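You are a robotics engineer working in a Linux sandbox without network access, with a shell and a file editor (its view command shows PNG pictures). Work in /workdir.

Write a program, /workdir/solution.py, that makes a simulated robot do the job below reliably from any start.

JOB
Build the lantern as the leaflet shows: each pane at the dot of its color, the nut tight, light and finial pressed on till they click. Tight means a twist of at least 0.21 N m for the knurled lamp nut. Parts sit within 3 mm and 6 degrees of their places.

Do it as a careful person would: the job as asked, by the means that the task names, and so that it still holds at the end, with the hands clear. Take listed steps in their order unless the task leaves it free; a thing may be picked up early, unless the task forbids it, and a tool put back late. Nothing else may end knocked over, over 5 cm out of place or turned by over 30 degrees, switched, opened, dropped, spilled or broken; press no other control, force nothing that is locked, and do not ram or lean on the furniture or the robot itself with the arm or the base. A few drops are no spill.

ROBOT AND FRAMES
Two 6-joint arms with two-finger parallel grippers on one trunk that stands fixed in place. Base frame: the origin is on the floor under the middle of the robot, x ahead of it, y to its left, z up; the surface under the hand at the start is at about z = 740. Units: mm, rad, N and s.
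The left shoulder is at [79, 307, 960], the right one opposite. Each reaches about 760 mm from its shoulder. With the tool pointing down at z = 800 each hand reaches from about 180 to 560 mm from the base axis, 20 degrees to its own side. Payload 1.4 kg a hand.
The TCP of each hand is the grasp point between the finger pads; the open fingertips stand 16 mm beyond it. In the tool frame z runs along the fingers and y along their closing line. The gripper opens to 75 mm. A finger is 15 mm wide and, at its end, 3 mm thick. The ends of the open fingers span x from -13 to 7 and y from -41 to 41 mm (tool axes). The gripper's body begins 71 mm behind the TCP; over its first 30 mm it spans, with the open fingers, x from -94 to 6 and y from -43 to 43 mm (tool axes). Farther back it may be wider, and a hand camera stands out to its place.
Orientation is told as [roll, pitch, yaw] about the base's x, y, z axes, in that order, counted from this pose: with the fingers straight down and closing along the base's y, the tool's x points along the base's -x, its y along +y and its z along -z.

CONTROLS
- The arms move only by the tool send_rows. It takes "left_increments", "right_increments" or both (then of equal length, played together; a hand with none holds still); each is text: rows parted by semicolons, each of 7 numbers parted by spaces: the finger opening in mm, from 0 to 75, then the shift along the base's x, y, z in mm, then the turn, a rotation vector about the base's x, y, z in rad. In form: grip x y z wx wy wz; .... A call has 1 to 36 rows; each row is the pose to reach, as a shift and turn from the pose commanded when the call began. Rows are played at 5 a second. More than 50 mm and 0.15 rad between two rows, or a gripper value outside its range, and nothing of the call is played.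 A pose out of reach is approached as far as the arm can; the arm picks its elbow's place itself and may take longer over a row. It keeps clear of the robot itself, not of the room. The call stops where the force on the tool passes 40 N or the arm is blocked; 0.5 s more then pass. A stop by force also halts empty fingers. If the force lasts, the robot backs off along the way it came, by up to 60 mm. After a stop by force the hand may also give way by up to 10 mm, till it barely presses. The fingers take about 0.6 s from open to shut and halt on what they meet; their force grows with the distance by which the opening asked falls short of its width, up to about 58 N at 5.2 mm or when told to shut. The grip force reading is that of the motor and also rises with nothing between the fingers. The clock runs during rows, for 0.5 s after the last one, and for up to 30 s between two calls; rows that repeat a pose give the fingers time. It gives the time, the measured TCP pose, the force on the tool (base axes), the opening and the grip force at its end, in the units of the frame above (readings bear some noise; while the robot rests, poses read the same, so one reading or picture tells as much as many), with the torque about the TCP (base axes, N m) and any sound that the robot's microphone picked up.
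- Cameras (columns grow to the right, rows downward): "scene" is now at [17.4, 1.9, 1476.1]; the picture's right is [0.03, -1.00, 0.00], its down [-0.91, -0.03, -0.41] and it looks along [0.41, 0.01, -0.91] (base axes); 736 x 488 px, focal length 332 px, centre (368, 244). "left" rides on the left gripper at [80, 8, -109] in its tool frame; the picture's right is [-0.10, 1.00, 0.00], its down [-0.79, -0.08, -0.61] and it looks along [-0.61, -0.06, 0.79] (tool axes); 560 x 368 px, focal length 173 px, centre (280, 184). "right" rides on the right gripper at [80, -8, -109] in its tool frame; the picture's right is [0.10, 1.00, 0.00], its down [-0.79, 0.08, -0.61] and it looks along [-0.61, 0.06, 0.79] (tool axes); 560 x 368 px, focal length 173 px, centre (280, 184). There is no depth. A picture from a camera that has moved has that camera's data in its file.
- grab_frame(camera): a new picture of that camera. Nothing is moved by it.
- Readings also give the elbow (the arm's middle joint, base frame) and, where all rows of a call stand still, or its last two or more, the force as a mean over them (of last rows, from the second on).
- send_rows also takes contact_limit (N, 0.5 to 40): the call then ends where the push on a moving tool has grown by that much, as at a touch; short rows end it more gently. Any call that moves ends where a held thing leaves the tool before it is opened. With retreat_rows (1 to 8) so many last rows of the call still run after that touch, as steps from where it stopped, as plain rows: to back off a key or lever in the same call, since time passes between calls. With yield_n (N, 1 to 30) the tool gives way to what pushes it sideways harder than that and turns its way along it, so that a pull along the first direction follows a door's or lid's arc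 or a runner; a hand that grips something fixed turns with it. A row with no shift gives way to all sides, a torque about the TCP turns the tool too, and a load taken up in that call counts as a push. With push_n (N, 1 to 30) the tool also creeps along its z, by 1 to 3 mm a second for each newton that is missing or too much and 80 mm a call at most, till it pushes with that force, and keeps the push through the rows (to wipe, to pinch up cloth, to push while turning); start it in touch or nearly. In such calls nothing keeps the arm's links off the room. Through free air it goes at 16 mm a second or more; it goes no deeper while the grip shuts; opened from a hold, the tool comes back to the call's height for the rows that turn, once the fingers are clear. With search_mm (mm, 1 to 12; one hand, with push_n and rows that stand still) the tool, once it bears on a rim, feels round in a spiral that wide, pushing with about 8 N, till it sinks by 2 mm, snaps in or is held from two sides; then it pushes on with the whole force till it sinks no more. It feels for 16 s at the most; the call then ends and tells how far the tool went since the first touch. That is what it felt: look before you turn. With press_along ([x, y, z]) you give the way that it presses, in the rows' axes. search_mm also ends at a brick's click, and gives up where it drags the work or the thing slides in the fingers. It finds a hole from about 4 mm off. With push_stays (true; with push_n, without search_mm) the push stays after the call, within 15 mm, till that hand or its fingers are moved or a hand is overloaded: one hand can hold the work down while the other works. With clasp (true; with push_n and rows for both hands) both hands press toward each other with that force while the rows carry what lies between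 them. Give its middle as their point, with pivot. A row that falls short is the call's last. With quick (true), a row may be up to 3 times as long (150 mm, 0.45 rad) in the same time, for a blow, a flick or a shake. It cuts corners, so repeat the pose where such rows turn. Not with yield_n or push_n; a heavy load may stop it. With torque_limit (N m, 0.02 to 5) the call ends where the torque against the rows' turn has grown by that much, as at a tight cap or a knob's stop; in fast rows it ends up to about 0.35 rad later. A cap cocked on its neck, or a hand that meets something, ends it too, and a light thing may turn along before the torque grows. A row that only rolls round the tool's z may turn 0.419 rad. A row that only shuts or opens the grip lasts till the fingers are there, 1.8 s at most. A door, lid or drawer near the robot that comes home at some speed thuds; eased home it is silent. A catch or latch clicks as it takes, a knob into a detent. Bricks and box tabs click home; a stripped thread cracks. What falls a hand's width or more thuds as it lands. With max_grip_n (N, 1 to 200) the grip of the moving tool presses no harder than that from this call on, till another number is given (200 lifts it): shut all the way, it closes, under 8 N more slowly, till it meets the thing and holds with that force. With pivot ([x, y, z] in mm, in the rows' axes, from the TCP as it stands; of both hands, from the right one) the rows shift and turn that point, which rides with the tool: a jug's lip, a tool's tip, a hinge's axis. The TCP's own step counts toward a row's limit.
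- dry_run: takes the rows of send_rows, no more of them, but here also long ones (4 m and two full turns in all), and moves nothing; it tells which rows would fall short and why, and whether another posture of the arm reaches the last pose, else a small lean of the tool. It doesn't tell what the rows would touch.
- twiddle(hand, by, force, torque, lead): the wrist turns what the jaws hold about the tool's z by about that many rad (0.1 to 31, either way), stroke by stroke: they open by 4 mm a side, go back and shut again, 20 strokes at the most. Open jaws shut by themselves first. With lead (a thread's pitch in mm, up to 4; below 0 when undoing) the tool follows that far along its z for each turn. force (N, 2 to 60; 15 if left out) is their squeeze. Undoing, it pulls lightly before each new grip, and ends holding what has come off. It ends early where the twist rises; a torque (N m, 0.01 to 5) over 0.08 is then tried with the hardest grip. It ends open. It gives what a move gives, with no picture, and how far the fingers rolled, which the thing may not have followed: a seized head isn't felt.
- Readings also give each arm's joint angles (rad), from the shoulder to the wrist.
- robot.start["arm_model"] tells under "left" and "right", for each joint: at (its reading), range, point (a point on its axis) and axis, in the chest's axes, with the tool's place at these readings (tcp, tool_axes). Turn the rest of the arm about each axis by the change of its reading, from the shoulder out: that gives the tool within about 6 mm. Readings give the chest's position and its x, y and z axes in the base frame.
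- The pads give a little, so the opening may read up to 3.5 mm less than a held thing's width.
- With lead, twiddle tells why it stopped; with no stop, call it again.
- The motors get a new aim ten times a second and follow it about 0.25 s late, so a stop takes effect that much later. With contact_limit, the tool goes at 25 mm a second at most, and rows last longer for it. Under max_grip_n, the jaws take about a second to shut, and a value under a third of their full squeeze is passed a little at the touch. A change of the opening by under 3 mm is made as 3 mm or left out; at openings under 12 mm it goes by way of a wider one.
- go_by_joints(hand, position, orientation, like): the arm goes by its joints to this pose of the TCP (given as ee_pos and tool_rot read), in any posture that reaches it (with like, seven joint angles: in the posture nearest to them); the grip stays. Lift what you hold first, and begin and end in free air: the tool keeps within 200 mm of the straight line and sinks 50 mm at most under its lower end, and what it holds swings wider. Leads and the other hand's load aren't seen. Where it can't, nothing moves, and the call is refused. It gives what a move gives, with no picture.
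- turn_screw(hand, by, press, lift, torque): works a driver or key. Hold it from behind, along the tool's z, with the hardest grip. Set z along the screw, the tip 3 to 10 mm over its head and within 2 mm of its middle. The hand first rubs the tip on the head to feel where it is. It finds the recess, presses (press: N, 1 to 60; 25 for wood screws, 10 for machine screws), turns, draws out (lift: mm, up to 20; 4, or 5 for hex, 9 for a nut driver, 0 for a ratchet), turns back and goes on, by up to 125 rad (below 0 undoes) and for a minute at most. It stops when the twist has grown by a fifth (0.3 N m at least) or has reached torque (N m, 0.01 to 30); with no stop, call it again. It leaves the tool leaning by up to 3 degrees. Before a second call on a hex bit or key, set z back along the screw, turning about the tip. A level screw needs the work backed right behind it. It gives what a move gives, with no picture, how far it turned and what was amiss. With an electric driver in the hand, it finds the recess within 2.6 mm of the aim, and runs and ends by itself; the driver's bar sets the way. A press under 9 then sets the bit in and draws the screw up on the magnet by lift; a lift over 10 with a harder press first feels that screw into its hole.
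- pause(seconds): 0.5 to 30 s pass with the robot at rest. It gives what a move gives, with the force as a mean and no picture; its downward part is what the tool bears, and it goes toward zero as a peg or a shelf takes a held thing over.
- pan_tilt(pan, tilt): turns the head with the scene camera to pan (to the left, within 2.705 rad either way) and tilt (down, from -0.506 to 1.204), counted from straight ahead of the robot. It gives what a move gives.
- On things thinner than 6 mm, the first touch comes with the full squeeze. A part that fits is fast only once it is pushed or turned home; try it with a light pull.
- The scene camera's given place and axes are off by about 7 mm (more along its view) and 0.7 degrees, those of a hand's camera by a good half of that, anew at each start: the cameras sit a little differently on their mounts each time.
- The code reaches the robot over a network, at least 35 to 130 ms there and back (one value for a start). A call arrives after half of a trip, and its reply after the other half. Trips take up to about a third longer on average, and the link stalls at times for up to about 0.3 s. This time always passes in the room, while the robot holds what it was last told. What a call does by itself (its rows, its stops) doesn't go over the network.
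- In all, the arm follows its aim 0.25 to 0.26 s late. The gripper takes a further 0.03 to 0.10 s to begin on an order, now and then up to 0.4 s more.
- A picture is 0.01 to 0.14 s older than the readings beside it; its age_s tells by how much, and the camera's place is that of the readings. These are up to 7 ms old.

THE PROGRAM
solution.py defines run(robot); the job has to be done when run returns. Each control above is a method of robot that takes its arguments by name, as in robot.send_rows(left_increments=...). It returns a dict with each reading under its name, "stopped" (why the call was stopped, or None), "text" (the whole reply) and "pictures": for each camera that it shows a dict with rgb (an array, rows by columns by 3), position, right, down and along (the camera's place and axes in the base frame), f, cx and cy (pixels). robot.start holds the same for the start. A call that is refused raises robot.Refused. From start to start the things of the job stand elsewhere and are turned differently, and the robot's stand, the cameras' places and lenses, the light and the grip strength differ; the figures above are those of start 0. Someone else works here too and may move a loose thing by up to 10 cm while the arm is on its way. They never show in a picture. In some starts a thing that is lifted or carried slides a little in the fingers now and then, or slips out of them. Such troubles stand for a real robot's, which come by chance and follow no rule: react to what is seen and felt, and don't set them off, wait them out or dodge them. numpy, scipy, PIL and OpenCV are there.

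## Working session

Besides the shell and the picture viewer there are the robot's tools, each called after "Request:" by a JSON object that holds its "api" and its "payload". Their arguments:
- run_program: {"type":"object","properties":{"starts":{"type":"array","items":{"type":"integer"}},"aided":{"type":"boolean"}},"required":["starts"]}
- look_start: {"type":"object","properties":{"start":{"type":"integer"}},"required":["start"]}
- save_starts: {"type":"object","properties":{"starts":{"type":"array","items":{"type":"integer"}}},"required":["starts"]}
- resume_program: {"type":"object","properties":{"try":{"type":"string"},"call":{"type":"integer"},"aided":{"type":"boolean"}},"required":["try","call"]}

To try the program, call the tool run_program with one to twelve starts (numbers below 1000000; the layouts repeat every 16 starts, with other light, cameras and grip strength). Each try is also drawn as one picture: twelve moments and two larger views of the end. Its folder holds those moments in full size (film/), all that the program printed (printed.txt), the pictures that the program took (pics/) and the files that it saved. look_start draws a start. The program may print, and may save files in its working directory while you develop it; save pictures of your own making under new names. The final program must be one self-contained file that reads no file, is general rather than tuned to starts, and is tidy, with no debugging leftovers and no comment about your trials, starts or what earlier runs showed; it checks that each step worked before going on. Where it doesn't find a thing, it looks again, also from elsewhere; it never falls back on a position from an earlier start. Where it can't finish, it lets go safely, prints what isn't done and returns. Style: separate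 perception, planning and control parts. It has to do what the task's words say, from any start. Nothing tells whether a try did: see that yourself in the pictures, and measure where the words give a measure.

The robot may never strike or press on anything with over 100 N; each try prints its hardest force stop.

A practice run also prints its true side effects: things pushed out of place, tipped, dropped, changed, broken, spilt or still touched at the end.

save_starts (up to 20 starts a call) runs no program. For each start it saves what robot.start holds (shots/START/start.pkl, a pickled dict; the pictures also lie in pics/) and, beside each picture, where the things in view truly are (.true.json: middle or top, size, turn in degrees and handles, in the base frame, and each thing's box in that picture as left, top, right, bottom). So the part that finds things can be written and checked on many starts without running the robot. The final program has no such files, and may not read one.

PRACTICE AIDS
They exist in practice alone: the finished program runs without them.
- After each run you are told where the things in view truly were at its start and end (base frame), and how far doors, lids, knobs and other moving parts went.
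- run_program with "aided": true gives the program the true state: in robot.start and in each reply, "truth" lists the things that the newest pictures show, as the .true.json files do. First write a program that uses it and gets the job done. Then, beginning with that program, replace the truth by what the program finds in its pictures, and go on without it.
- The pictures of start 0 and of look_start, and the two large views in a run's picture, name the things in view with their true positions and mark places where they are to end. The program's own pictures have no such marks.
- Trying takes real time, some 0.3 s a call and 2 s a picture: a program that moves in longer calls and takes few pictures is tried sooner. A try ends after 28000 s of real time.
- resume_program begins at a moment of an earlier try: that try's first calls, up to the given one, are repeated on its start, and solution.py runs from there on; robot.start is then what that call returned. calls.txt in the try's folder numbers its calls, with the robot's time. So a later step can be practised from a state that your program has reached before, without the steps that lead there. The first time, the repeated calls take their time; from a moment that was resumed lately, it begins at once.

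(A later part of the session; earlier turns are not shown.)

View /workdir/tmp/leaf.png

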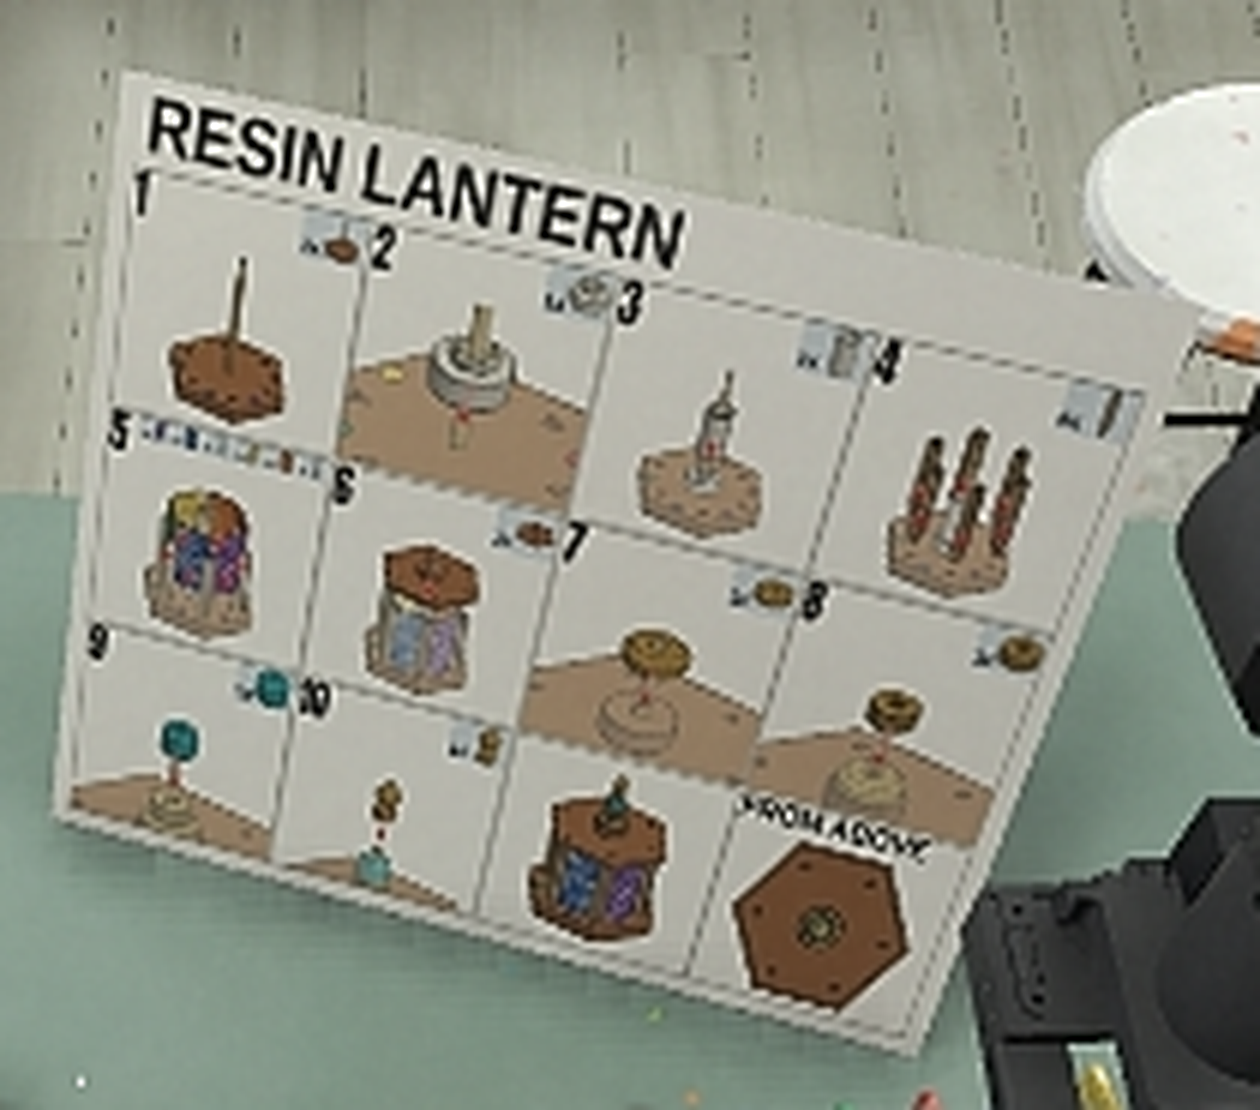

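View /workdir/tmp/table.png

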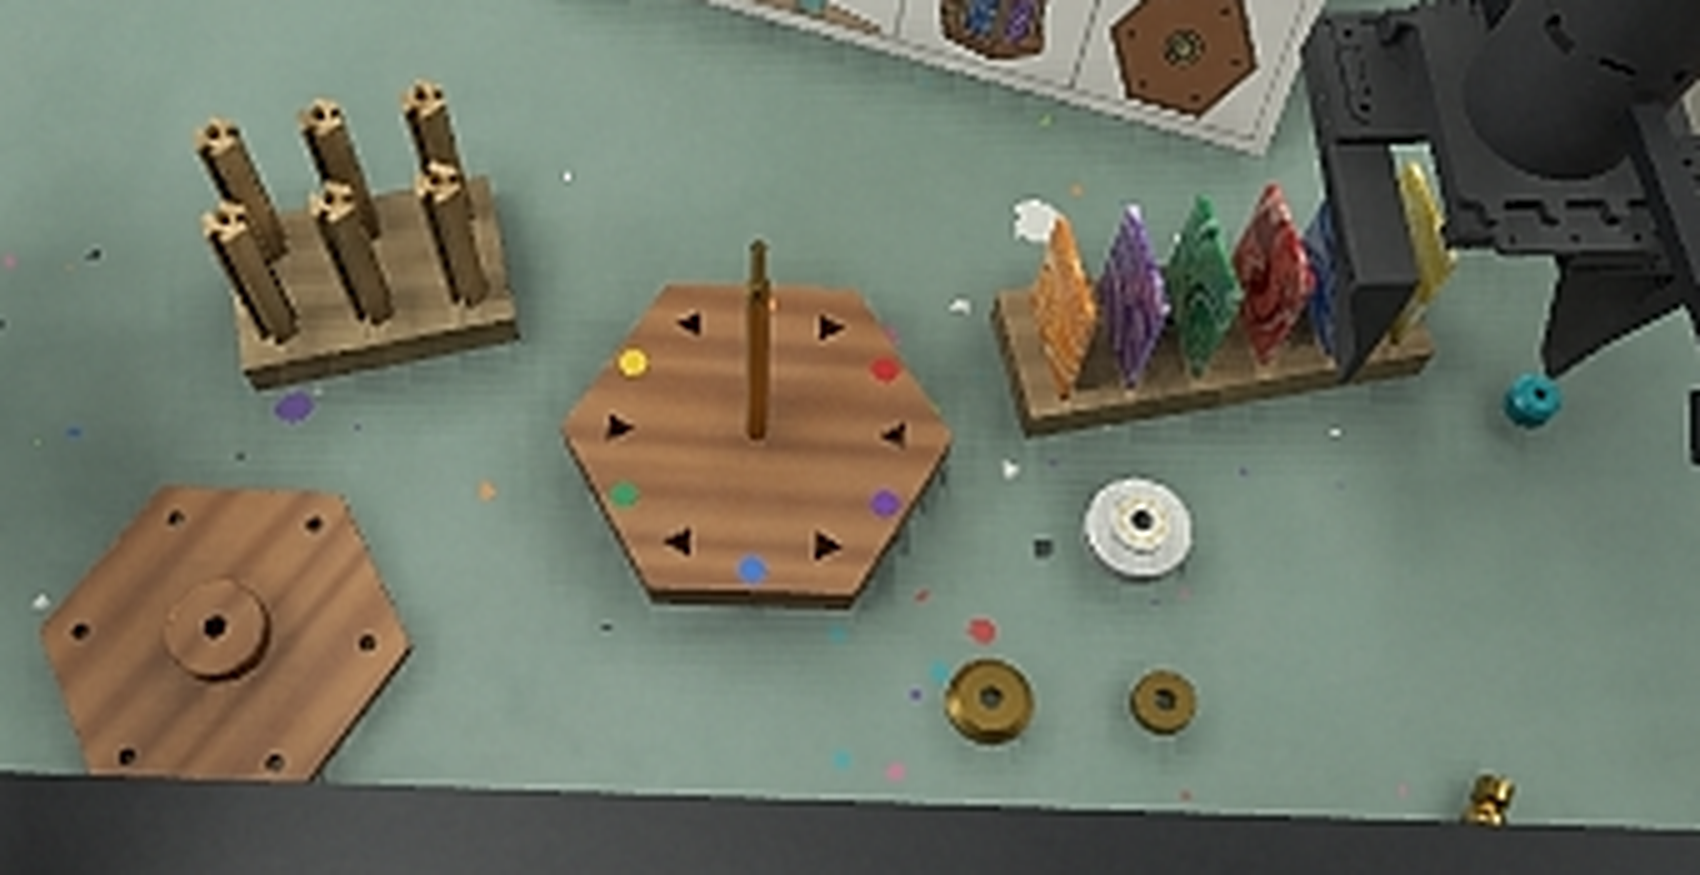

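View /workdir/tmp/m0.png

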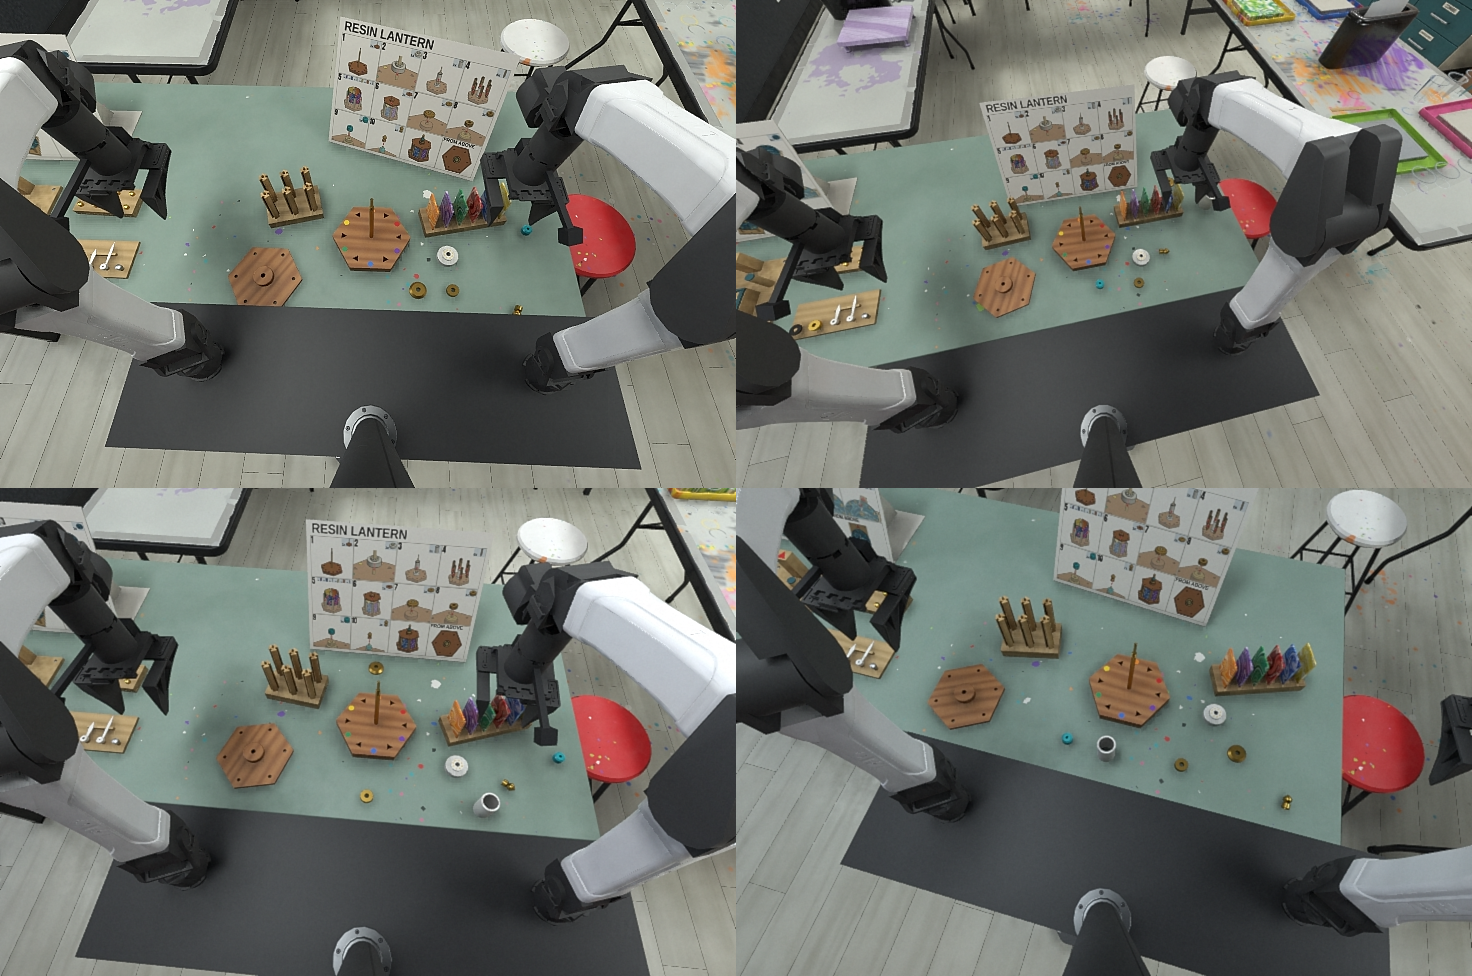

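View /workdir/tmp/m1.png

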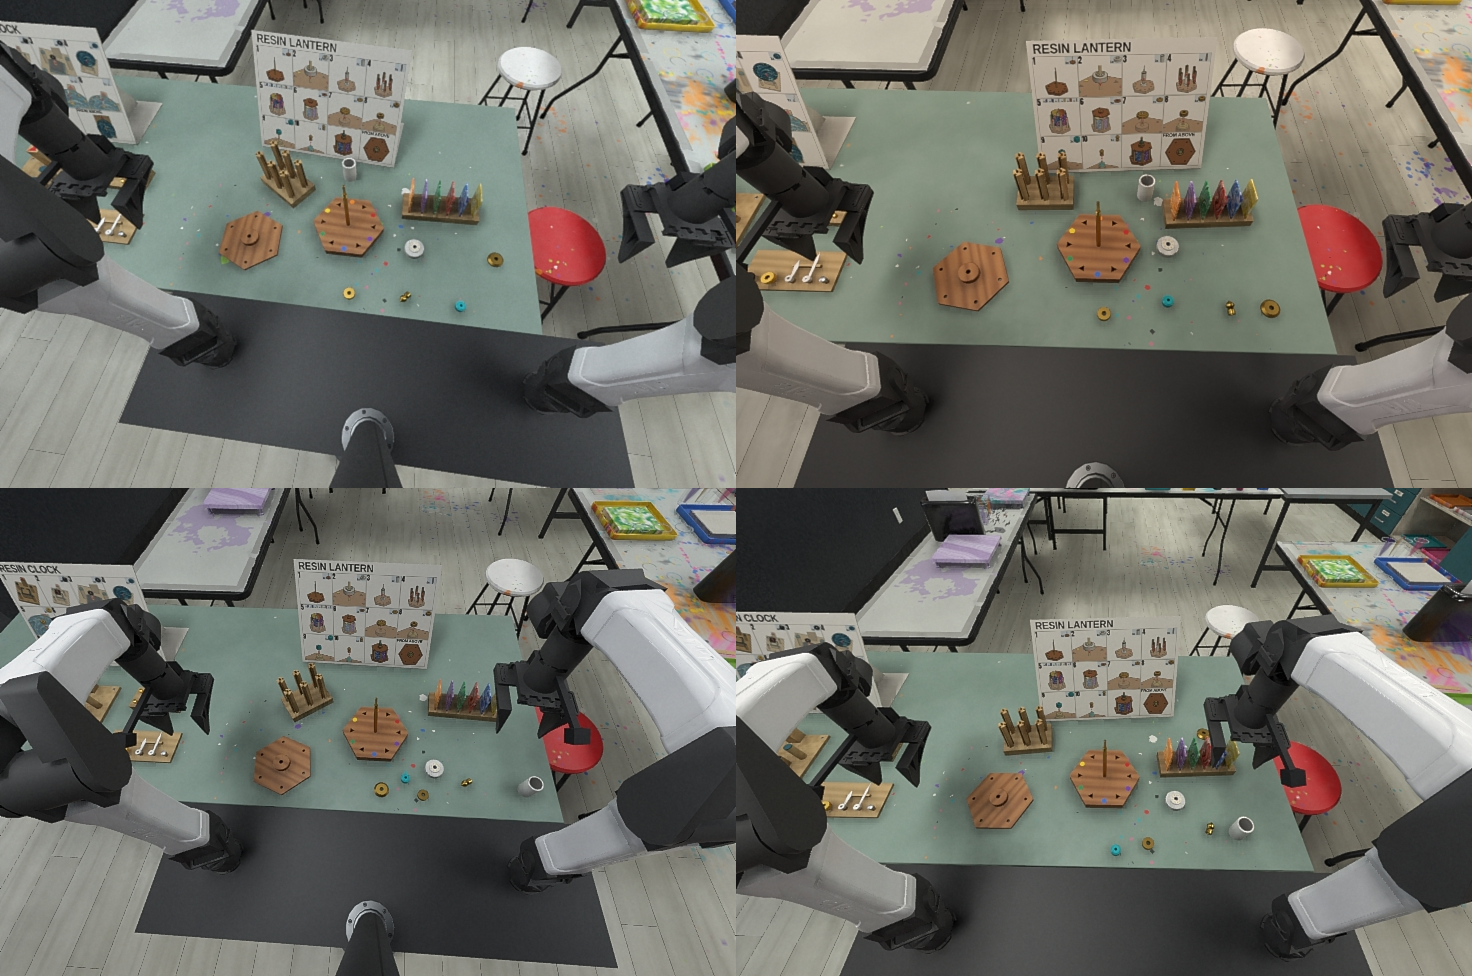

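View /workdir/tmp/m2.png

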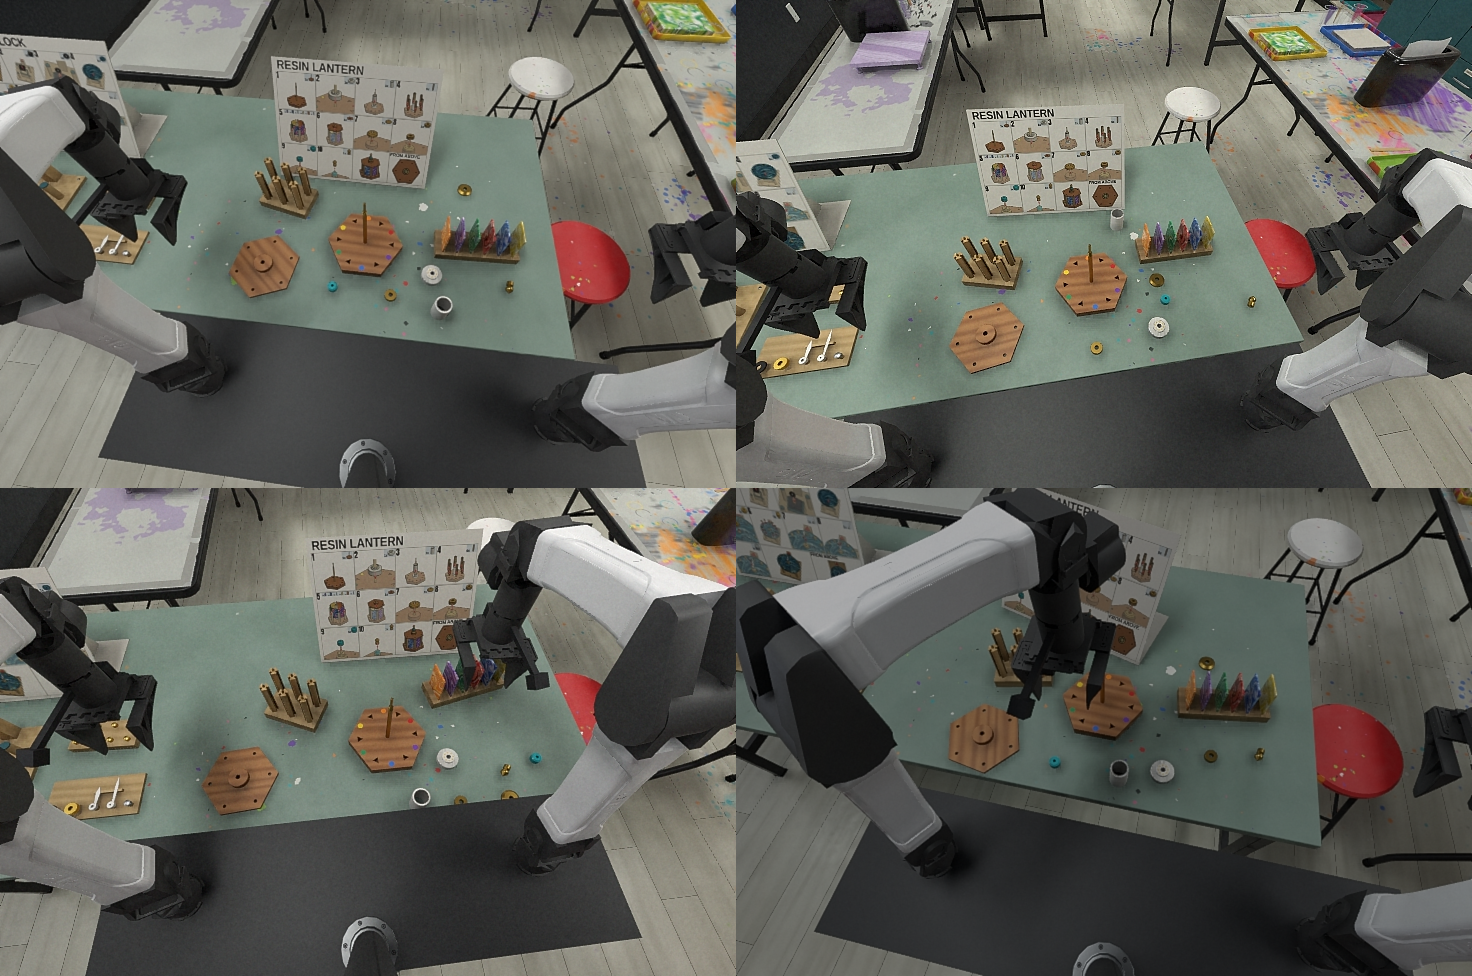

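View /workdir/tmp/m3.png

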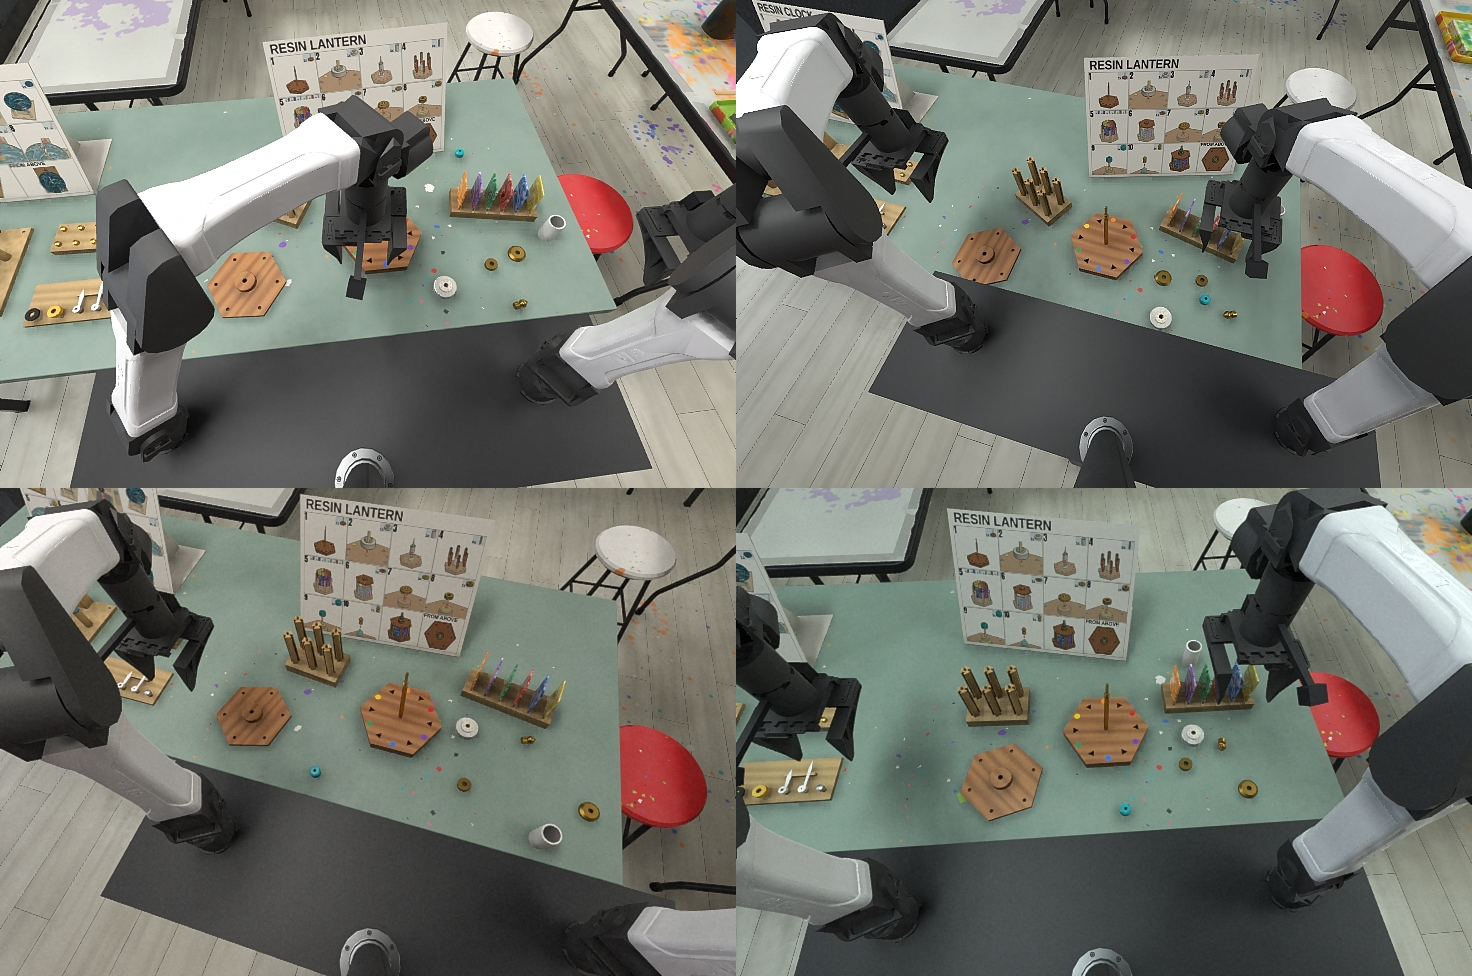

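```bash
cd /workdir; python3 -c "
import json,pickle,numpy as np
for s in range(16):
    d=pickle.load(open(f'shots/{s}/start.pkl','rb'))
    T={}
    for c in ['scene','left','right']:
        for t in json.load(open(f'shots/{s}/pics/000_{c}.true.json'))['things']:
            T[(t['name'],tuple(t['centre']))]=t
    print('==',s,'L',d['left_ee_pos'],'R',d['right_ee_pos'],d['head pan, tilt'],'chest',d['chest position'],'f',[p['f'] for p in d['pictures'].values()], d['pictures']['scene']['position'])
    posts=[t for t in T.values() if 'post' in t['name']]
    panes=[t for t in T.values() if 'pane' in t['name']]
    print('  posts',len(posts),np.mean([t['centre'] for t in posts],0).round(),posts[0]['yaw'],' panes',len(panes),np.mean([t['centre'] for t in panes],0).round(),panes[0]['yaw'], '|', '; '.join(f\"{t['name']} {[int(v) for v in t['centre']]} {t['yaw']}\" for t in T.values() if 'post' not in t['name'] and 'pane' not in t['name']))
"
```

```text
== 0 L [289.6, 411.3, 987.7] R [309.9, -245.4, 963.7] [0.031, 1.143] chest [0.2, 0.2, 960.1] f [332.5, 173.2, 173.2] [  17.4    1.9 1476.1]
  posts 6 [450. 210. 807.] -75.0  panes 6 [ 434. -217.  793.] 12.0 | diffuser tube [516, -374, 770] 14.0; lantern roof [257, 257, 751] -31.0; roof cap [239, -102, 745] -145.0; resin bead [402, -376, 749] -157.0
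== 1 L [297.3, 396.0, 985.3] R [359.7, -270.8, 963.8] [-0.202, 1.082] chest [0.0, -0.1, 959.9] f [279.3, 173.2, 173.2] [  20.8  -13.6 1480.1]
  posts 6 [502. 186. 807.] -87.0  panes 6 [ 483. -258.  793.] 0.0 | diffuser tube [473, -449, 770] -84.0; lantern roof [329, 199, 751] -18.0; roof cap [586, -361, 745] 127.0; resin bead [277, -59, 749] 76.0
== 2 L [288.1, 413.9, 982.8] R [334.0, -211.4, 963.9] [0.082, 1.087] chest [-0.0, -0.1, 960.1] f [350.3, 173.2, 173.2] [  21.5    5.6 1479.7]
  posts 6 [507. 215. 807.] -98.0  panes 6 [ 447. -250.  793.] 19.0 | diffuser tube [236, -234, 770] -177.0; lantern roof [319, 281, 751] 162.0; roof cap [591, 22, 745] 167.0; resin bead [370, -415, 749] 154.0
== 3 L [256.6, 463.1, 1010.1] R [261.9, -458.0, 991.7] [0.257, 1.178] chest [0.2, -0.0, 960.0] f [359.7, 173.2, 173.2] [  12.7   15.4 1473.9]
  posts 6 [490. 321. 807.] -78.0  panes 6 [ 527. -222.  793.] 20.0 | diffuser tube [256, 72, 770] 62.0; lantern roof [307, 418, 751] 118.0; roof cap [329, -203, 745] 118.0; resin bead [264, 162, 749] -143.0
== 4 L [238.0, 484.6, 1010.6] R [276.7, -433.3, 1003.8] [0.131, 1.114] chest [-0.1, -0.1, 960.3] f [306.7, 173.2, 173.2] [  19.2    8.6 1478. ]
  posts 6 [535. 305. 807.] -125.0  panes 6 [ 502. -132.  793.] 1.0 | diffuser tube [591, 133, 770] -160.0; lantern roof [350, 362, 751] -175.0; roof cap [369, -280, 745] 77.0; resin bead [233, -187, 749] -109.0
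== 5 L [277.2, 431.1, 962.4] R [237.2, -488.2, 963.3] [0.024, 1.072] chest [-0.1, 0.0, 960.0] f [362.7, 173.2, 173.2] [  22.9    1.7 1480.8]
  posts 6 [566. 145. 807.] -88.0  panes 6 [ 519. -248.  793.] 4.0 | diffuser tube [574, -101, 770] -59.0; lantern roof [342, 292, 751] 21.0; roof cap [282, -360, 745] -90.0; resin bead [291, -141, 749] -10.0
== 6 L [291.3, 407.9, 962.6] R [295.3, -262.7, 1021.5] [0.061, 1.072] chest [-0.1, 0.0, 960.0] f [288.0, 173.2, 173.2] [  22.7    4.2 1480.8]
  posts 6 [520. 227. 807.] -54.0  panes 6 [ 520. -252.  793.] -3.0 | diffuser tube [270, -396, 770] -165.0; lantern roof [308, 264, 751] -111.0; roof cap [250, -14, 745] -58.0; resin bead [283, -77, 749] -164.0
== 7 L [290.7, 416.9, 963.1] R [317.9, -234.8, 1008.2] [0.024, 0.935] chest [0.1, 0.1, 960.0] f [297.8, 173.2, 173.2] [  32.3    1.9 1490.9]
  posts 6 [540. 239. 807.] -83.0  panes 6 [ 467. -245.  793.] 3.0 | diffuser tube [276, -320, 770] -83.0; lantern roof [351, 284, 751] -29.0; roof cap [576, -291, 745] -161.0; resin bead [226, -19, 749] -107.0
== 8 L [268.4, 447.8, 961.9] R [251.1, -474.5, 985.4] [0.117, 1.08] chest [0.1, -0.1, 960.0] f [320.5, 173.2, 173.2] [  21.8    7.9 1480.2]
  posts 6 [536. 286. 807.] -103.0  panes 6 [ 440. -220.  793.] 2.0 | diffuser tube [262, -131, 770] -43.0; lantern roof [331, 303, 751] -128.0; roof cap [627, -200, 745] -39.0; resin bead [292, 124, 749] 146.0
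== 9 L [284.9, 419.3, 962.3] R [227.7, -499.9, 963.6] [-0.157, 0.97] chest [0.0, -0.1, 960.0] f [318.8, 173.2, 173.2] [  29.2  -11.9 1488.1]
  posts 6 [491. 216. 807.] -105.0  panes 6 [ 495. -285.  793.] 0.0 | diffuser tube [600, -141, 770] -160.0; lantern roof [317, 225, 751] -81.0; roof cap [402, -215, 745] 62.0; resin bead [341, -221, 749] 55.0
== 10 L [299.7, 389.4, 960.0] R [358.2, -268.7, 963.9] [-0.113, 1.096] chest [-0.1, 0.1, 960.0] f [322.7, 173.2, 173.2] [  20.6   -7.7 1479.1]
  posts 6 [474. 130. 807.] -115.0  panes 6 [ 500. -312.  793.] 12.0 | diffuser tube [200, -137, 770] 112.0; lantern roof [301, 263, 751] -86.0; roof cap [188, -348, 745] 111.0; resin bead [276, -436, 749] 15.0
== 11 L [303.4, 143.4, 1018.0] R [273.1, -437.4, 986.9] [0.211, 1.089] chest [-0.0, -0.0, 960.0] f [364.9, 173.2, 173.2] [  20.2   14.2 1479.7]
  posts 6 [525. 318. 807.] -77.0  panes 6 [ 524. -165.  793.] 9.0 | diffuser tube [296, 39, 770] -24.0; lantern roof [330, 353, 751] 20.0; roof cap [646, -122, 745] 47.0; resin bead [301, 180, 749] -14.0
== 12 L [272.8, -27.8, 964.4] R [174.2, -531.7, 964.4] [-0.115, 1.086] chest [-0.0, -0.1, 960.0] f [353.8, 173.2, 173.2] [  21.4   -7.8 1479.8]
  posts 6 [541. 150. 807.] -116.0  panes 6 [ 480. -376.  793.] -11.0 | diffuser tube [387, -487, 770] -168.0; lantern roof [341, 223, 751] -34.0; roof cap [344, -400, 745] 139.0; resin bead [655, -337, 749] 133.0
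== 13 L [259.6, 459.4, 1003.4] R [308.5, -127.4, 964.3] [0.258, 1.107] chest [0.1, 0.2, 960.1] f [311.6, 173.2, 173.2] [  18.2   17.  1478.5]
  posts 6 [456. 315. 807.] -118.0  panes 6 [ 463. -122.  793.] -13.0 | diffuser tube [556, -291, 770] -149.0; lantern roof [259, 399, 751] -1.0; roof cap [319, -49, 745] -177.0; resin bead [288, -154, 749] -56.0
== 14 L [269.8, 449.5, 962.7] R [248.7, -471.0, 1021.7] [0.281, 1.11] chest [-0.1, -0.1, 960.1] f [356.6, 173.2, 173.2] [  17.5   18.3 1478.2]
  posts 6 [514. 294. 807.] -97.0  panes 6 [ 541. -171.  793.] -10.0 | diffuser tube [232, -269, 770] 32.0; lantern roof [335, 391, 751] -15.0; roof cap [317, -363, 745] -87.0; resin bead [242, 204, 749] -29.0
== 15 L [291.9, 408.7, 961.1] R [315.4, -238.7, 1025.7] [-0.058, 1.087] chest [-0.1, -0.2, 960.1] f [375.5, 173.2, 173.2] [  21.7   -3.9 1479.7]
  posts 6 [495. 202. 807.] -91.0  panes 6 [ 495. -285.  793.] 0.0 | diffuser tube [608, -266, 770] 54.0; lantern roof [315, 186, 751] -134.0; roof cap [262, -329, 745] -134.0; resin bead [234, -67, 749] 173.0
```

```bash
cd /workdir; cat > solution.py <<'EOF'
import time, os, sys, pickle
import numpy as np
from scipy.spatial.transform import Rotation as Rot
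R0=np.diag([-1.,1,-1])
def pose(r,h):
    return np.array(r[h+'_ee_pos']), Rot.from_euler('xyz',r[h+'_tool_rot']).as_matrix()@R0
def rows(g,dp,dw,step=40,astep=0.12):
    n=int(max(1,np.ceil(np.linalg.norm(dp)/step),np.ceil(np.linalg.norm(dw)/astep)))
    return ';'.join(' '.join('%.4f'%v for v in [g,*(dp*k/n),*(dw*k/n)]) for k in range(1,n+1))
def run(robot):
    print(os.getcwd(), os.listdir('.'), sys.version, os.cpu_count(), os.path.exists('/workdir/shots'))
    print([a for a in dir(robot) if not a.startswith('_')])
    r=robot.start
    print(r.keys())
    if 'truth' in r: print(r['truth'])
    def go(h,p,e,g=75):
        nonlocal r
        P,R=pose(r,h)
        Rt=Rot.from_euler('xyz',e).as_matrix()@R0
        t=time.time()
        r=robot.send_rows(**{h+'_increments':rows(g,np.array(p)-P,Rot.from_matrix(Rt@R.T).as_rotvec())})
        print('go',h,p,e,'dt %.2f'%(time.time()-t),list(r['pictures']),r['clock'],r[h+'_ee_pos'],r[h+'_tool_rot'],r[h+'_wrist_force'])
    def grab(c):
        t=time.time(); g=robot.grab_frame(camera=c); print('grab',c,'dt %.2f'%(time.time()-t),list(g['pictures']),g.get('clock'))
        return g
    go('right',[380,-200,1000],[0,0,0]); print(r['text']); print(r.keys())
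    go('right',[380,-200,1000],[0,0,0])
    g=grab('right'); print(g['text']); print(g.keys())
    if 'truth' in g: print(g['truth'])
    go('right',[420,-20,1000],[0,0,0])
    grab('right')
    go('right',[420,-20,1000],[0,0,0])
    go('right',[420,-20,1000],[0,0,0])
    grab('right'); grab('scene'); grab('left')
    t=time.time(); p=robot.pause(seconds=1); print(time.time()-t, p['text'])
    t=time.time(); p=robot.dry_run(right_increments='75 0 0 0 0 0 3'); print(time.time()-t, p['text'], p.keys())
    t=time.time(); p=robot.pan_tilt(pan=0.0,tilt=1.0); print(time.time()-t, p['text'], p['pictures'].keys())
EOF
```

```text
(no output)
```

Request:
{"api": "run_program", "payload": {"starts": [5], "aided": true}}

```text
start 5: the program ran to its end; ended at 9 s after 13 calls; force stops 0; side effects: none; picture: runs/002_start5/film.png
truly, at the start (base frame, mm): diffuser tube middle [574.0, -101.0, 770.0], turned -59.0 degrees; lantern post middle [541.0, 192.0, 807.0], turned -88.0 degrees; lantern post middle [543.0, 144.0, 807.0], turned -88.0 degrees; lantern post middle [545.0, 96.0, 807.0], turned -88.0 degrees; lantern post middle [588.0, 194.0, 807.0], turned -88.0 degrees; lantern post middle [590.0, 146.0, 807.0], turned -88.0 degrees; lantern post middle [592.0, 98.0, 807.0], turned -88.0 degrees; red resin pane middle [520.0, -265.0, 793.0], turned 4.0 degrees; orange resin pane middle [514.0, -163.0, 793.0], turned 4.0 degrees; yellow resin pane middle [525.0, -333.0, 793.0], turned 4.0 degrees; green resin pane middle [518.0, -231.0, 793.0], turned 4.0 degrees; blue resin pane middle [523.0, -299.0, 793.0], turned 4.0 degrees; purple resin pane middle [516.0, -197.0, 793.0], turned 4.0 degrees; lantern roof middle [342.0, 292.0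, 751.0], turned 21.0 degrees; roof cap middle [282.0, -360.0, 745.0], turned -90.0 degrees; resin bead middle [291.0, -141.0, 749.0], turned -10.0 degrees
truly, at the end (base frame, mm): diffuser tube middle [574.0, -101.0, 770.0], turned -59.0 degrees; lantern post middle [541.0, 192.0, 807.0], turned -88.0 degrees; lantern post middle [543.0, 144.0, 807.0], turned -88.0 degrees; lantern post middle [545.0, 96.0, 807.0], turned -88.0 degrees; lantern post middle [588.0, 194.0, 807.0], turned -88.0 degrees; lantern post middle [590.0, 146.0, 807.0], turned -88.0 degrees; lantern post middle [592.0, 98.0, 807.0], turned -88.0 degrees; red resin pane middle [520.0, -265.0, 793.0], turned 4.0 degrees; orange resin pane middle [514.0, -163.0, 793.0], turned 4.0 degrees; yellow resin pane middle [525.0, -333.0, 793.0], turned 4.0 degrees; green resin pane middle [518.0, -231.0, 793.0], turned 4.0 degrees; blue resin pane middle [523.0, -299.0, 793.0], turned 4.0 degrees; purple resin pane middle [516.0, -197.0, 793.0], turned 4.0 degrees; lantern roof middle [342.0, 292.0, 751.0], turned 21.0 degrees; roof cap middle [282.0, -360.0, 745.0], turned -90.0 degrees; resin bead middle [291.0, -141.0, 749.0], turned -10.0 degrees
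[740.0, 750.0]}, {'name': 'resin bead', 'centre': [291.0, -141.0, 749.0], 'size': [24.0, 24.0, 18.0], 'yaw': -10.0, 'tilt': 0, 'foot_top_z': [740.0, 758.0]}]
go right [420, -20, 1000] [0, 0, 0] dt 1.02 [] 4.3 [385.2, -163.0, 998.7] [-0.002, 0.004, -0.007] [-6.9, -1.9, -3.4]
grab right dt 1.12 ['right'] None
go right [420, -20, 1000] [0, 0, 0] dt 0.99 [] 5.3 [386.6, -151.5, 997.8] [0.0, 0.002, -0.007] [-7.8, -3.3, -3.6]
go right [420, -20, 1000] [0, 0, 0] dt 1.32 [] 6.1 [388.9, -140.6, 996.0] [0.002, -0.004, -0.005] [-8.1, -3.0, -4.1]
grab right dt 0.80 ['right'] None
grab scene dt 1.03 ['scene'] None
grab left dt 0.71 ['left'] None
1.3475210666656494 clock: 7.9
left_ee_pos: [277.1, 431.2, 962.3]
left_tool_rot: [0.002, 0.012, 0.011]
left_wrist_force: [0.6, 0.0, -0.1]
left_mean force: [0.06, 0.12, 0.23]
left_ft_torque: [0.01, -0.01, -0.02]
left_finger_gap: 75.0
left_grip_force: 0.0
left_joint angles: [-0.463, 0.087, 0.0, 1.806, 1.257, 1.578, -0.452]
left_elbow: [99.1, 319.0, 1222.9]
right_ee_pos: [389.0, -140.5, 996.0]
right_tool_rot: [0.002, -0.003, -0.007]
right_wrist_force: [-7.0, -4.4, -3.0]
right_mean force: [-7.93, -3.77, -3.56]
right_ft_torque: [0.03, -0.04, 0.05]
right_finger_gap: 75.0
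right_grip_force: 0.2
right_joint angles: [0.403, 0.548, 0.0, 1.058, 1.532, 1.571, 0.41]
right_elbow: [205.0, -238.0, 1184.8]
chest position: [-0.1, 0.0, 960.0]
chest axes: [[1.0, 0.0, 0.0], [0.0, 1.0, 0.0], [0.0, 0.0, 1.0]]
head pan, tilt: [0.024, 1.072]
0.2946028709411621 right hand would fall short: row 1 (row 1: joint 6 at its end (1 is at the shoulder); short by 2.0 mm and 0.349 rad; no clear posture reaches the last pose from here) dict_keys(['stopped', 'text', 'right hand would fall short', 'truth', 'pictures'])
1.0049362182617188 clock: 9.1
left_ee_pos: [277.1, 431.2, 962.3]
left_tool_rot: [0.002, 0.012, 0.011]
left_wrist_force: [1.0, 0.8, -0.1]
left_ft_torque: [-0.01, -0.02, -0.01]
left_finger_gap: 75.0
left_grip_force: 0.0
left_joint angles: [-0.463, 0.087, 0.0, 1.806, 1.257, 1.578, -0.452]
left_elbow: [99.1, 319.0, 1222.9]
right_ee_pos: [389.0, -140.5, 996.0]
right_tool_rot: [0.002, -0.003, -0.007]
right_wrist_force: [-7.6, -3.8, -3.0]
right_ft_torque: [0.01, -0.01, 0.09]
right_finger_gap: 75.0
right_grip_force: 0.0
right_joint angles: [0.403, 0.548, 0.0, 1.058, 1.532, 1.571, 0.41]
right_elbow: [205.0, -238.0, 1184.8]
chest position: [-0.1, 0.0, 960.0]
chest axes: [[1.0, 0.0, 0.0], [0.0, 1.0, 0.0], [0.0, 0.0, 1.0]]
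head pan, tilt: [0.002, 1.0] dict_keys([])
```

```bash
cd /workdir; ls -R runs | head -50; cut -c1-400 runs/002_start5/printed.txt | head -90; cat runs/002_start5/calls.txt | cut -c1-250
```

```text
runs:
002_start5

runs/002_start5:
calls.txt
film
film.png
pics
printed.txt
solution.py

runs/002_start5/film:
00_0s.png
01_0s.png
02_5s.png
03_5s.png
04_5s.png
05_5s.png
06_6s.png
07_6s.png
08_6s.png
09_6s.png
10_9s.png
11_9s.png

runs/002_start5/pics:
000_left.json
000_left.png
000_right.json
000_right.png
000_scene.json
000_scene.png
003_right.json
003_right.png
005_right.json
005_right.png
009_right.json
009_right.png
010_scene.json
010_scene.png
011_left.json
011_left.png
/workdir/runs/002_start5 ['.link', 'solution.py', 'printed.txt', 'pics'] 3.13.15 (main, Aug  5 2026, 12:25:43) [GCC 15.3.0] 2 True
['Refused', 'start']
dict_keys(['stopped', 'text', 'clock', 'left_ee_pos', 'left_tool_rot', 'left_wrist_force', 'left_ft_torque', 'left_finger_gap', 'left_grip_force', 'left_joint angles', 'left_elbow', 'right_ee_pos', 'right_tool_rot', 'right_wrist_force', 'right_ft_torque', 'right_finger_gap', 'right_grip_force', 'right_joint angles', 'right_elbow', 'chest position', 'chest axes', 'head pan, tilt', 'truth', 'picture
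[{'name': 'diffuser tube', 'centre': [574.0, -101.0, 770.0], 'size': [38.0, 38.0, 60.0], 'yaw': -59.0, 'tilt': 0, 'foot_top_z': [740.0, 800.0]}, {'name': 'lantern post', 'centre': [541.0, 192.0, 807.0], 'size': [19.0, 22.0, 120.0], 'yaw': -88.0, 'tilt': 0, 'foot_top_z': [747.0, 867.0]}, {'name': 'lantern post', 'centre': [543.0, 144.0, 807.0], 'size': [19.0, 22.0, 120.0], 'yaw': -88.0, 'tilt': 0, 
go right [380, -200, 1000] [0, 0, 0] dt 2.56 [] 2.4 [383.3, -201.6, 999.4] [0.009, -0.016, 0.021] [-5.3, -1.1, -2.5]
clock: 2.4
left_ee_pos: [277.1, 431.2, 962.4]
left_tool_rot: [0.002, 0.012, 0.011]
left_wrist_force: [0.6, -0.6, 0.1]
left_ft_torque: [-0.02, -0.02, 0.0]
left_finger_gap: 75.0
left_grip_force: 0.0
left_joint angles: [-0.463, 0.087, 0.0, 1.806, 1.257, 1.578, -0.452]
left_elbow: [99.1, 319.0, 1222.9]
right_ee_pos: [383.3, -201.6, 999.4]
right_tool_rot: [0.009, -0.016, 0.021]
right_wrist_force: [-5.3, -1.1, -2.5]
right_ft_torque: [-0.06, -0.03, 0.07]
right_finger_gap: 75.0
right_grip_force: 0.1
right_joint angles: [0.262, 0.419, 0.0, 1.237, 1.47, 1.567, 0.241]
right_elbow: [183.1, -267.0, 1200.7]
right joints allow a turn about the tool's z of: [1.745, -2.443]
chest position: [-0.1, 0.0, 960.0]
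chest axes: [[1.0, 0.0, 0.0], [0.0, 1.0, 0.0], [0.0, 0.0, 1.0]]
head pan, tilt: [0.024, 1.072]
dict_keys(['stopped', 'text', 'clock', 'left_ee_pos', 'left_tool_rot', 'left_wrist_force', 'left_ft_torque', 'left_finger_gap', 'left_grip_force', 'left_joint angles', 'left_elbow', 'right_ee_pos', 'right_tool_rot', 'right_wrist_force', 'right_ft_torque', 'right_finger_gap', 'right_grip_force', 'right_joint angles', 'right_elbow', "right joints allow a turn about the tool's z of", 'chest position'
go right [380, -200, 1000] [0, 0, 0] dt 0.90 [] 3.2 [377.5, -199.5, 1000.4] [-0.002, 0.009, -0.01] [-7.7, -3.4, -4.0]
grab right dt 1.27 ['right'] None
taken
dict_keys(['stopped', 'text', 'taken', 'truth', 'pictures'])
[{'name': 'diffuser tube', 'centre': [574.0, -101.0, 770.0], 'size': [38.0, 38.0, 60.0], 'yaw': -59.0, 'tilt': 0, 'foot_top_z': [740.0, 800.0]}, {'name': 'lantern post', 'centre': [541.0, 192.0, 807.0], 'size': [19.0, 22.0, 120.0], 'yaw': -88.0, 'tilt': 0, 'foot_top_z': [747.0, 867.0]}, {'name': 'lantern post', 'centre': [543.0, 144.0, 807.0], 'size': [19.0, 22.0, 120.0], 'yaw': -88.0, 'tilt': 0, 
go right [420, -20, 1000] [0, 0, 0] dt 1.02 [] 4.3 [385.2, -163.0, 998.7] [-0.002, 0.004, -0.007] [-6.9, -1.9, -3.4]
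grab right dt 1.12 ['right'] None
go right [420, -20, 1000] [0, 0, 0] dt 0.99 [] 5.3 [386.6, -151.5, 997.8] [0.0, 0.002, -0.007] [-7.8, -3.3, -3.6]
go right [420, -20, 1000] [0, 0, 0] dt 1.32 [] 6.1 [388.9, -140.6, 996.0] [0.002, -0.004, -0.005] [-8.1, -3.0, -4.1]
grab right dt 0.80 ['right'] None
grab scene dt 1.03 ['scene'] None
grab left dt 0.71 ['left'] None
1.3475210666656494 clock: 7.9
left_ee_pos: [277.1, 431.2, 962.3]
left_tool_rot: [0.002, 0.012, 0.011]
left_wrist_force: [0.6, 0.0, -0.1]
left_mean force: [0.06, 0.12, 0.23]
left_ft_torque: [0.01, -0.01, -0.02]
left_finger_gap: 75.0
left_grip_force: 0.0
left_joint angles: [-0.463, 0.087, 0.0, 1.806, 1.257, 1.578, -0.452]
left_elbow: [99.1, 319.0, 1222.9]
right_ee_pos: [389.0, -140.5, 996.0]
right_tool_rot: [0.002, -0.003, -0.007]
right_wrist_force: [-7.0, -4.4, -3.0]
right_mean force: [-7.93, -3.77, -3.56]
right_ft_torque: [0.03, -0.04, 0.05]
right_finger_gap: 75.0
right_grip_force: 0.2
right_joint angles: [0.403, 0.548, 0.0, 1.058, 1.532, 1.571, 0.41]
right_elbow: [205.0, -238.0, 1184.8]
chest position: [-0.1, 0.0, 960.0]
chest axes: [[1.0, 0.0, 0.0], [0.0, 1.0, 0.0], [0.0, 0.0, 1.0]]
head pan, tilt: [0.024, 1.072]
0.2946028709411621 right hand would fall short: row 1 (row 1: joint 6 at its end (1 is at the shoulder); short by 2.0 mm and 0.349 rad; no clear posture reaches the last pose from here) dict_keys(['stopped', 'text', 'right hand would fall short', 'truth', 'pictures'])
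1.0049362182617188 clock: 9.1
left_ee_pos: [277.1, 431.2, 962.3]
left_tool_rot: [0.002, 0.012, 0.011]
left_wrist_force: [1.0, 0.8, -0.1]
left_ft_torque: [-0.01, -0.02, -0.01]
left_finger_gap: 75.0
left_grip_force: 0.0
left_joint angles: [-0.463, 0.087, 0.0, 1.806, 1.257, 1.578, -0.452]
left_elbow: [99.1, 319.0, 1222.9]
right_ee_pos: [389.0, -140.5, 996.0]
right_tool_rot: [0.002, -0.003, -0.007]
right_wrist_force: [-7.6, -3.8, -3.0]
right_ft_torque: [0.01, -0.01, 0.09]
right_finger_gap: 75.0
right_grip_force: 0.0
right_joint angles: [0.403, 0.548, 0.0, 1.058, 1.532, 1.571, 0.41]
right_elbow: [205.0, -238.0, 1184.8]
chest position: [-0.1, 0.0, 960.0]
chest axes: [[1.0, 0.0, 0.0], [0.0, 1.0, 0.0], [0.0, 0.0, 1.0]]
head pan, tilt: [0.002, 1.0] dict_keys([])
1 2.4 s send_rows
2 3.2 s send_rows
3 3.3 s grab_frame
4 4.3 s send_rows
5 4.5 s grab_frame
6 5.3 s send_rows
7 6.1 s send_rows
8 6.2 s grab_frame
9 6.2 s grab_frame
10 6.3 s grab_frame
11 7.9 s pause
12 8.0 s dry_run
13 9.1 s pan_tilt
```

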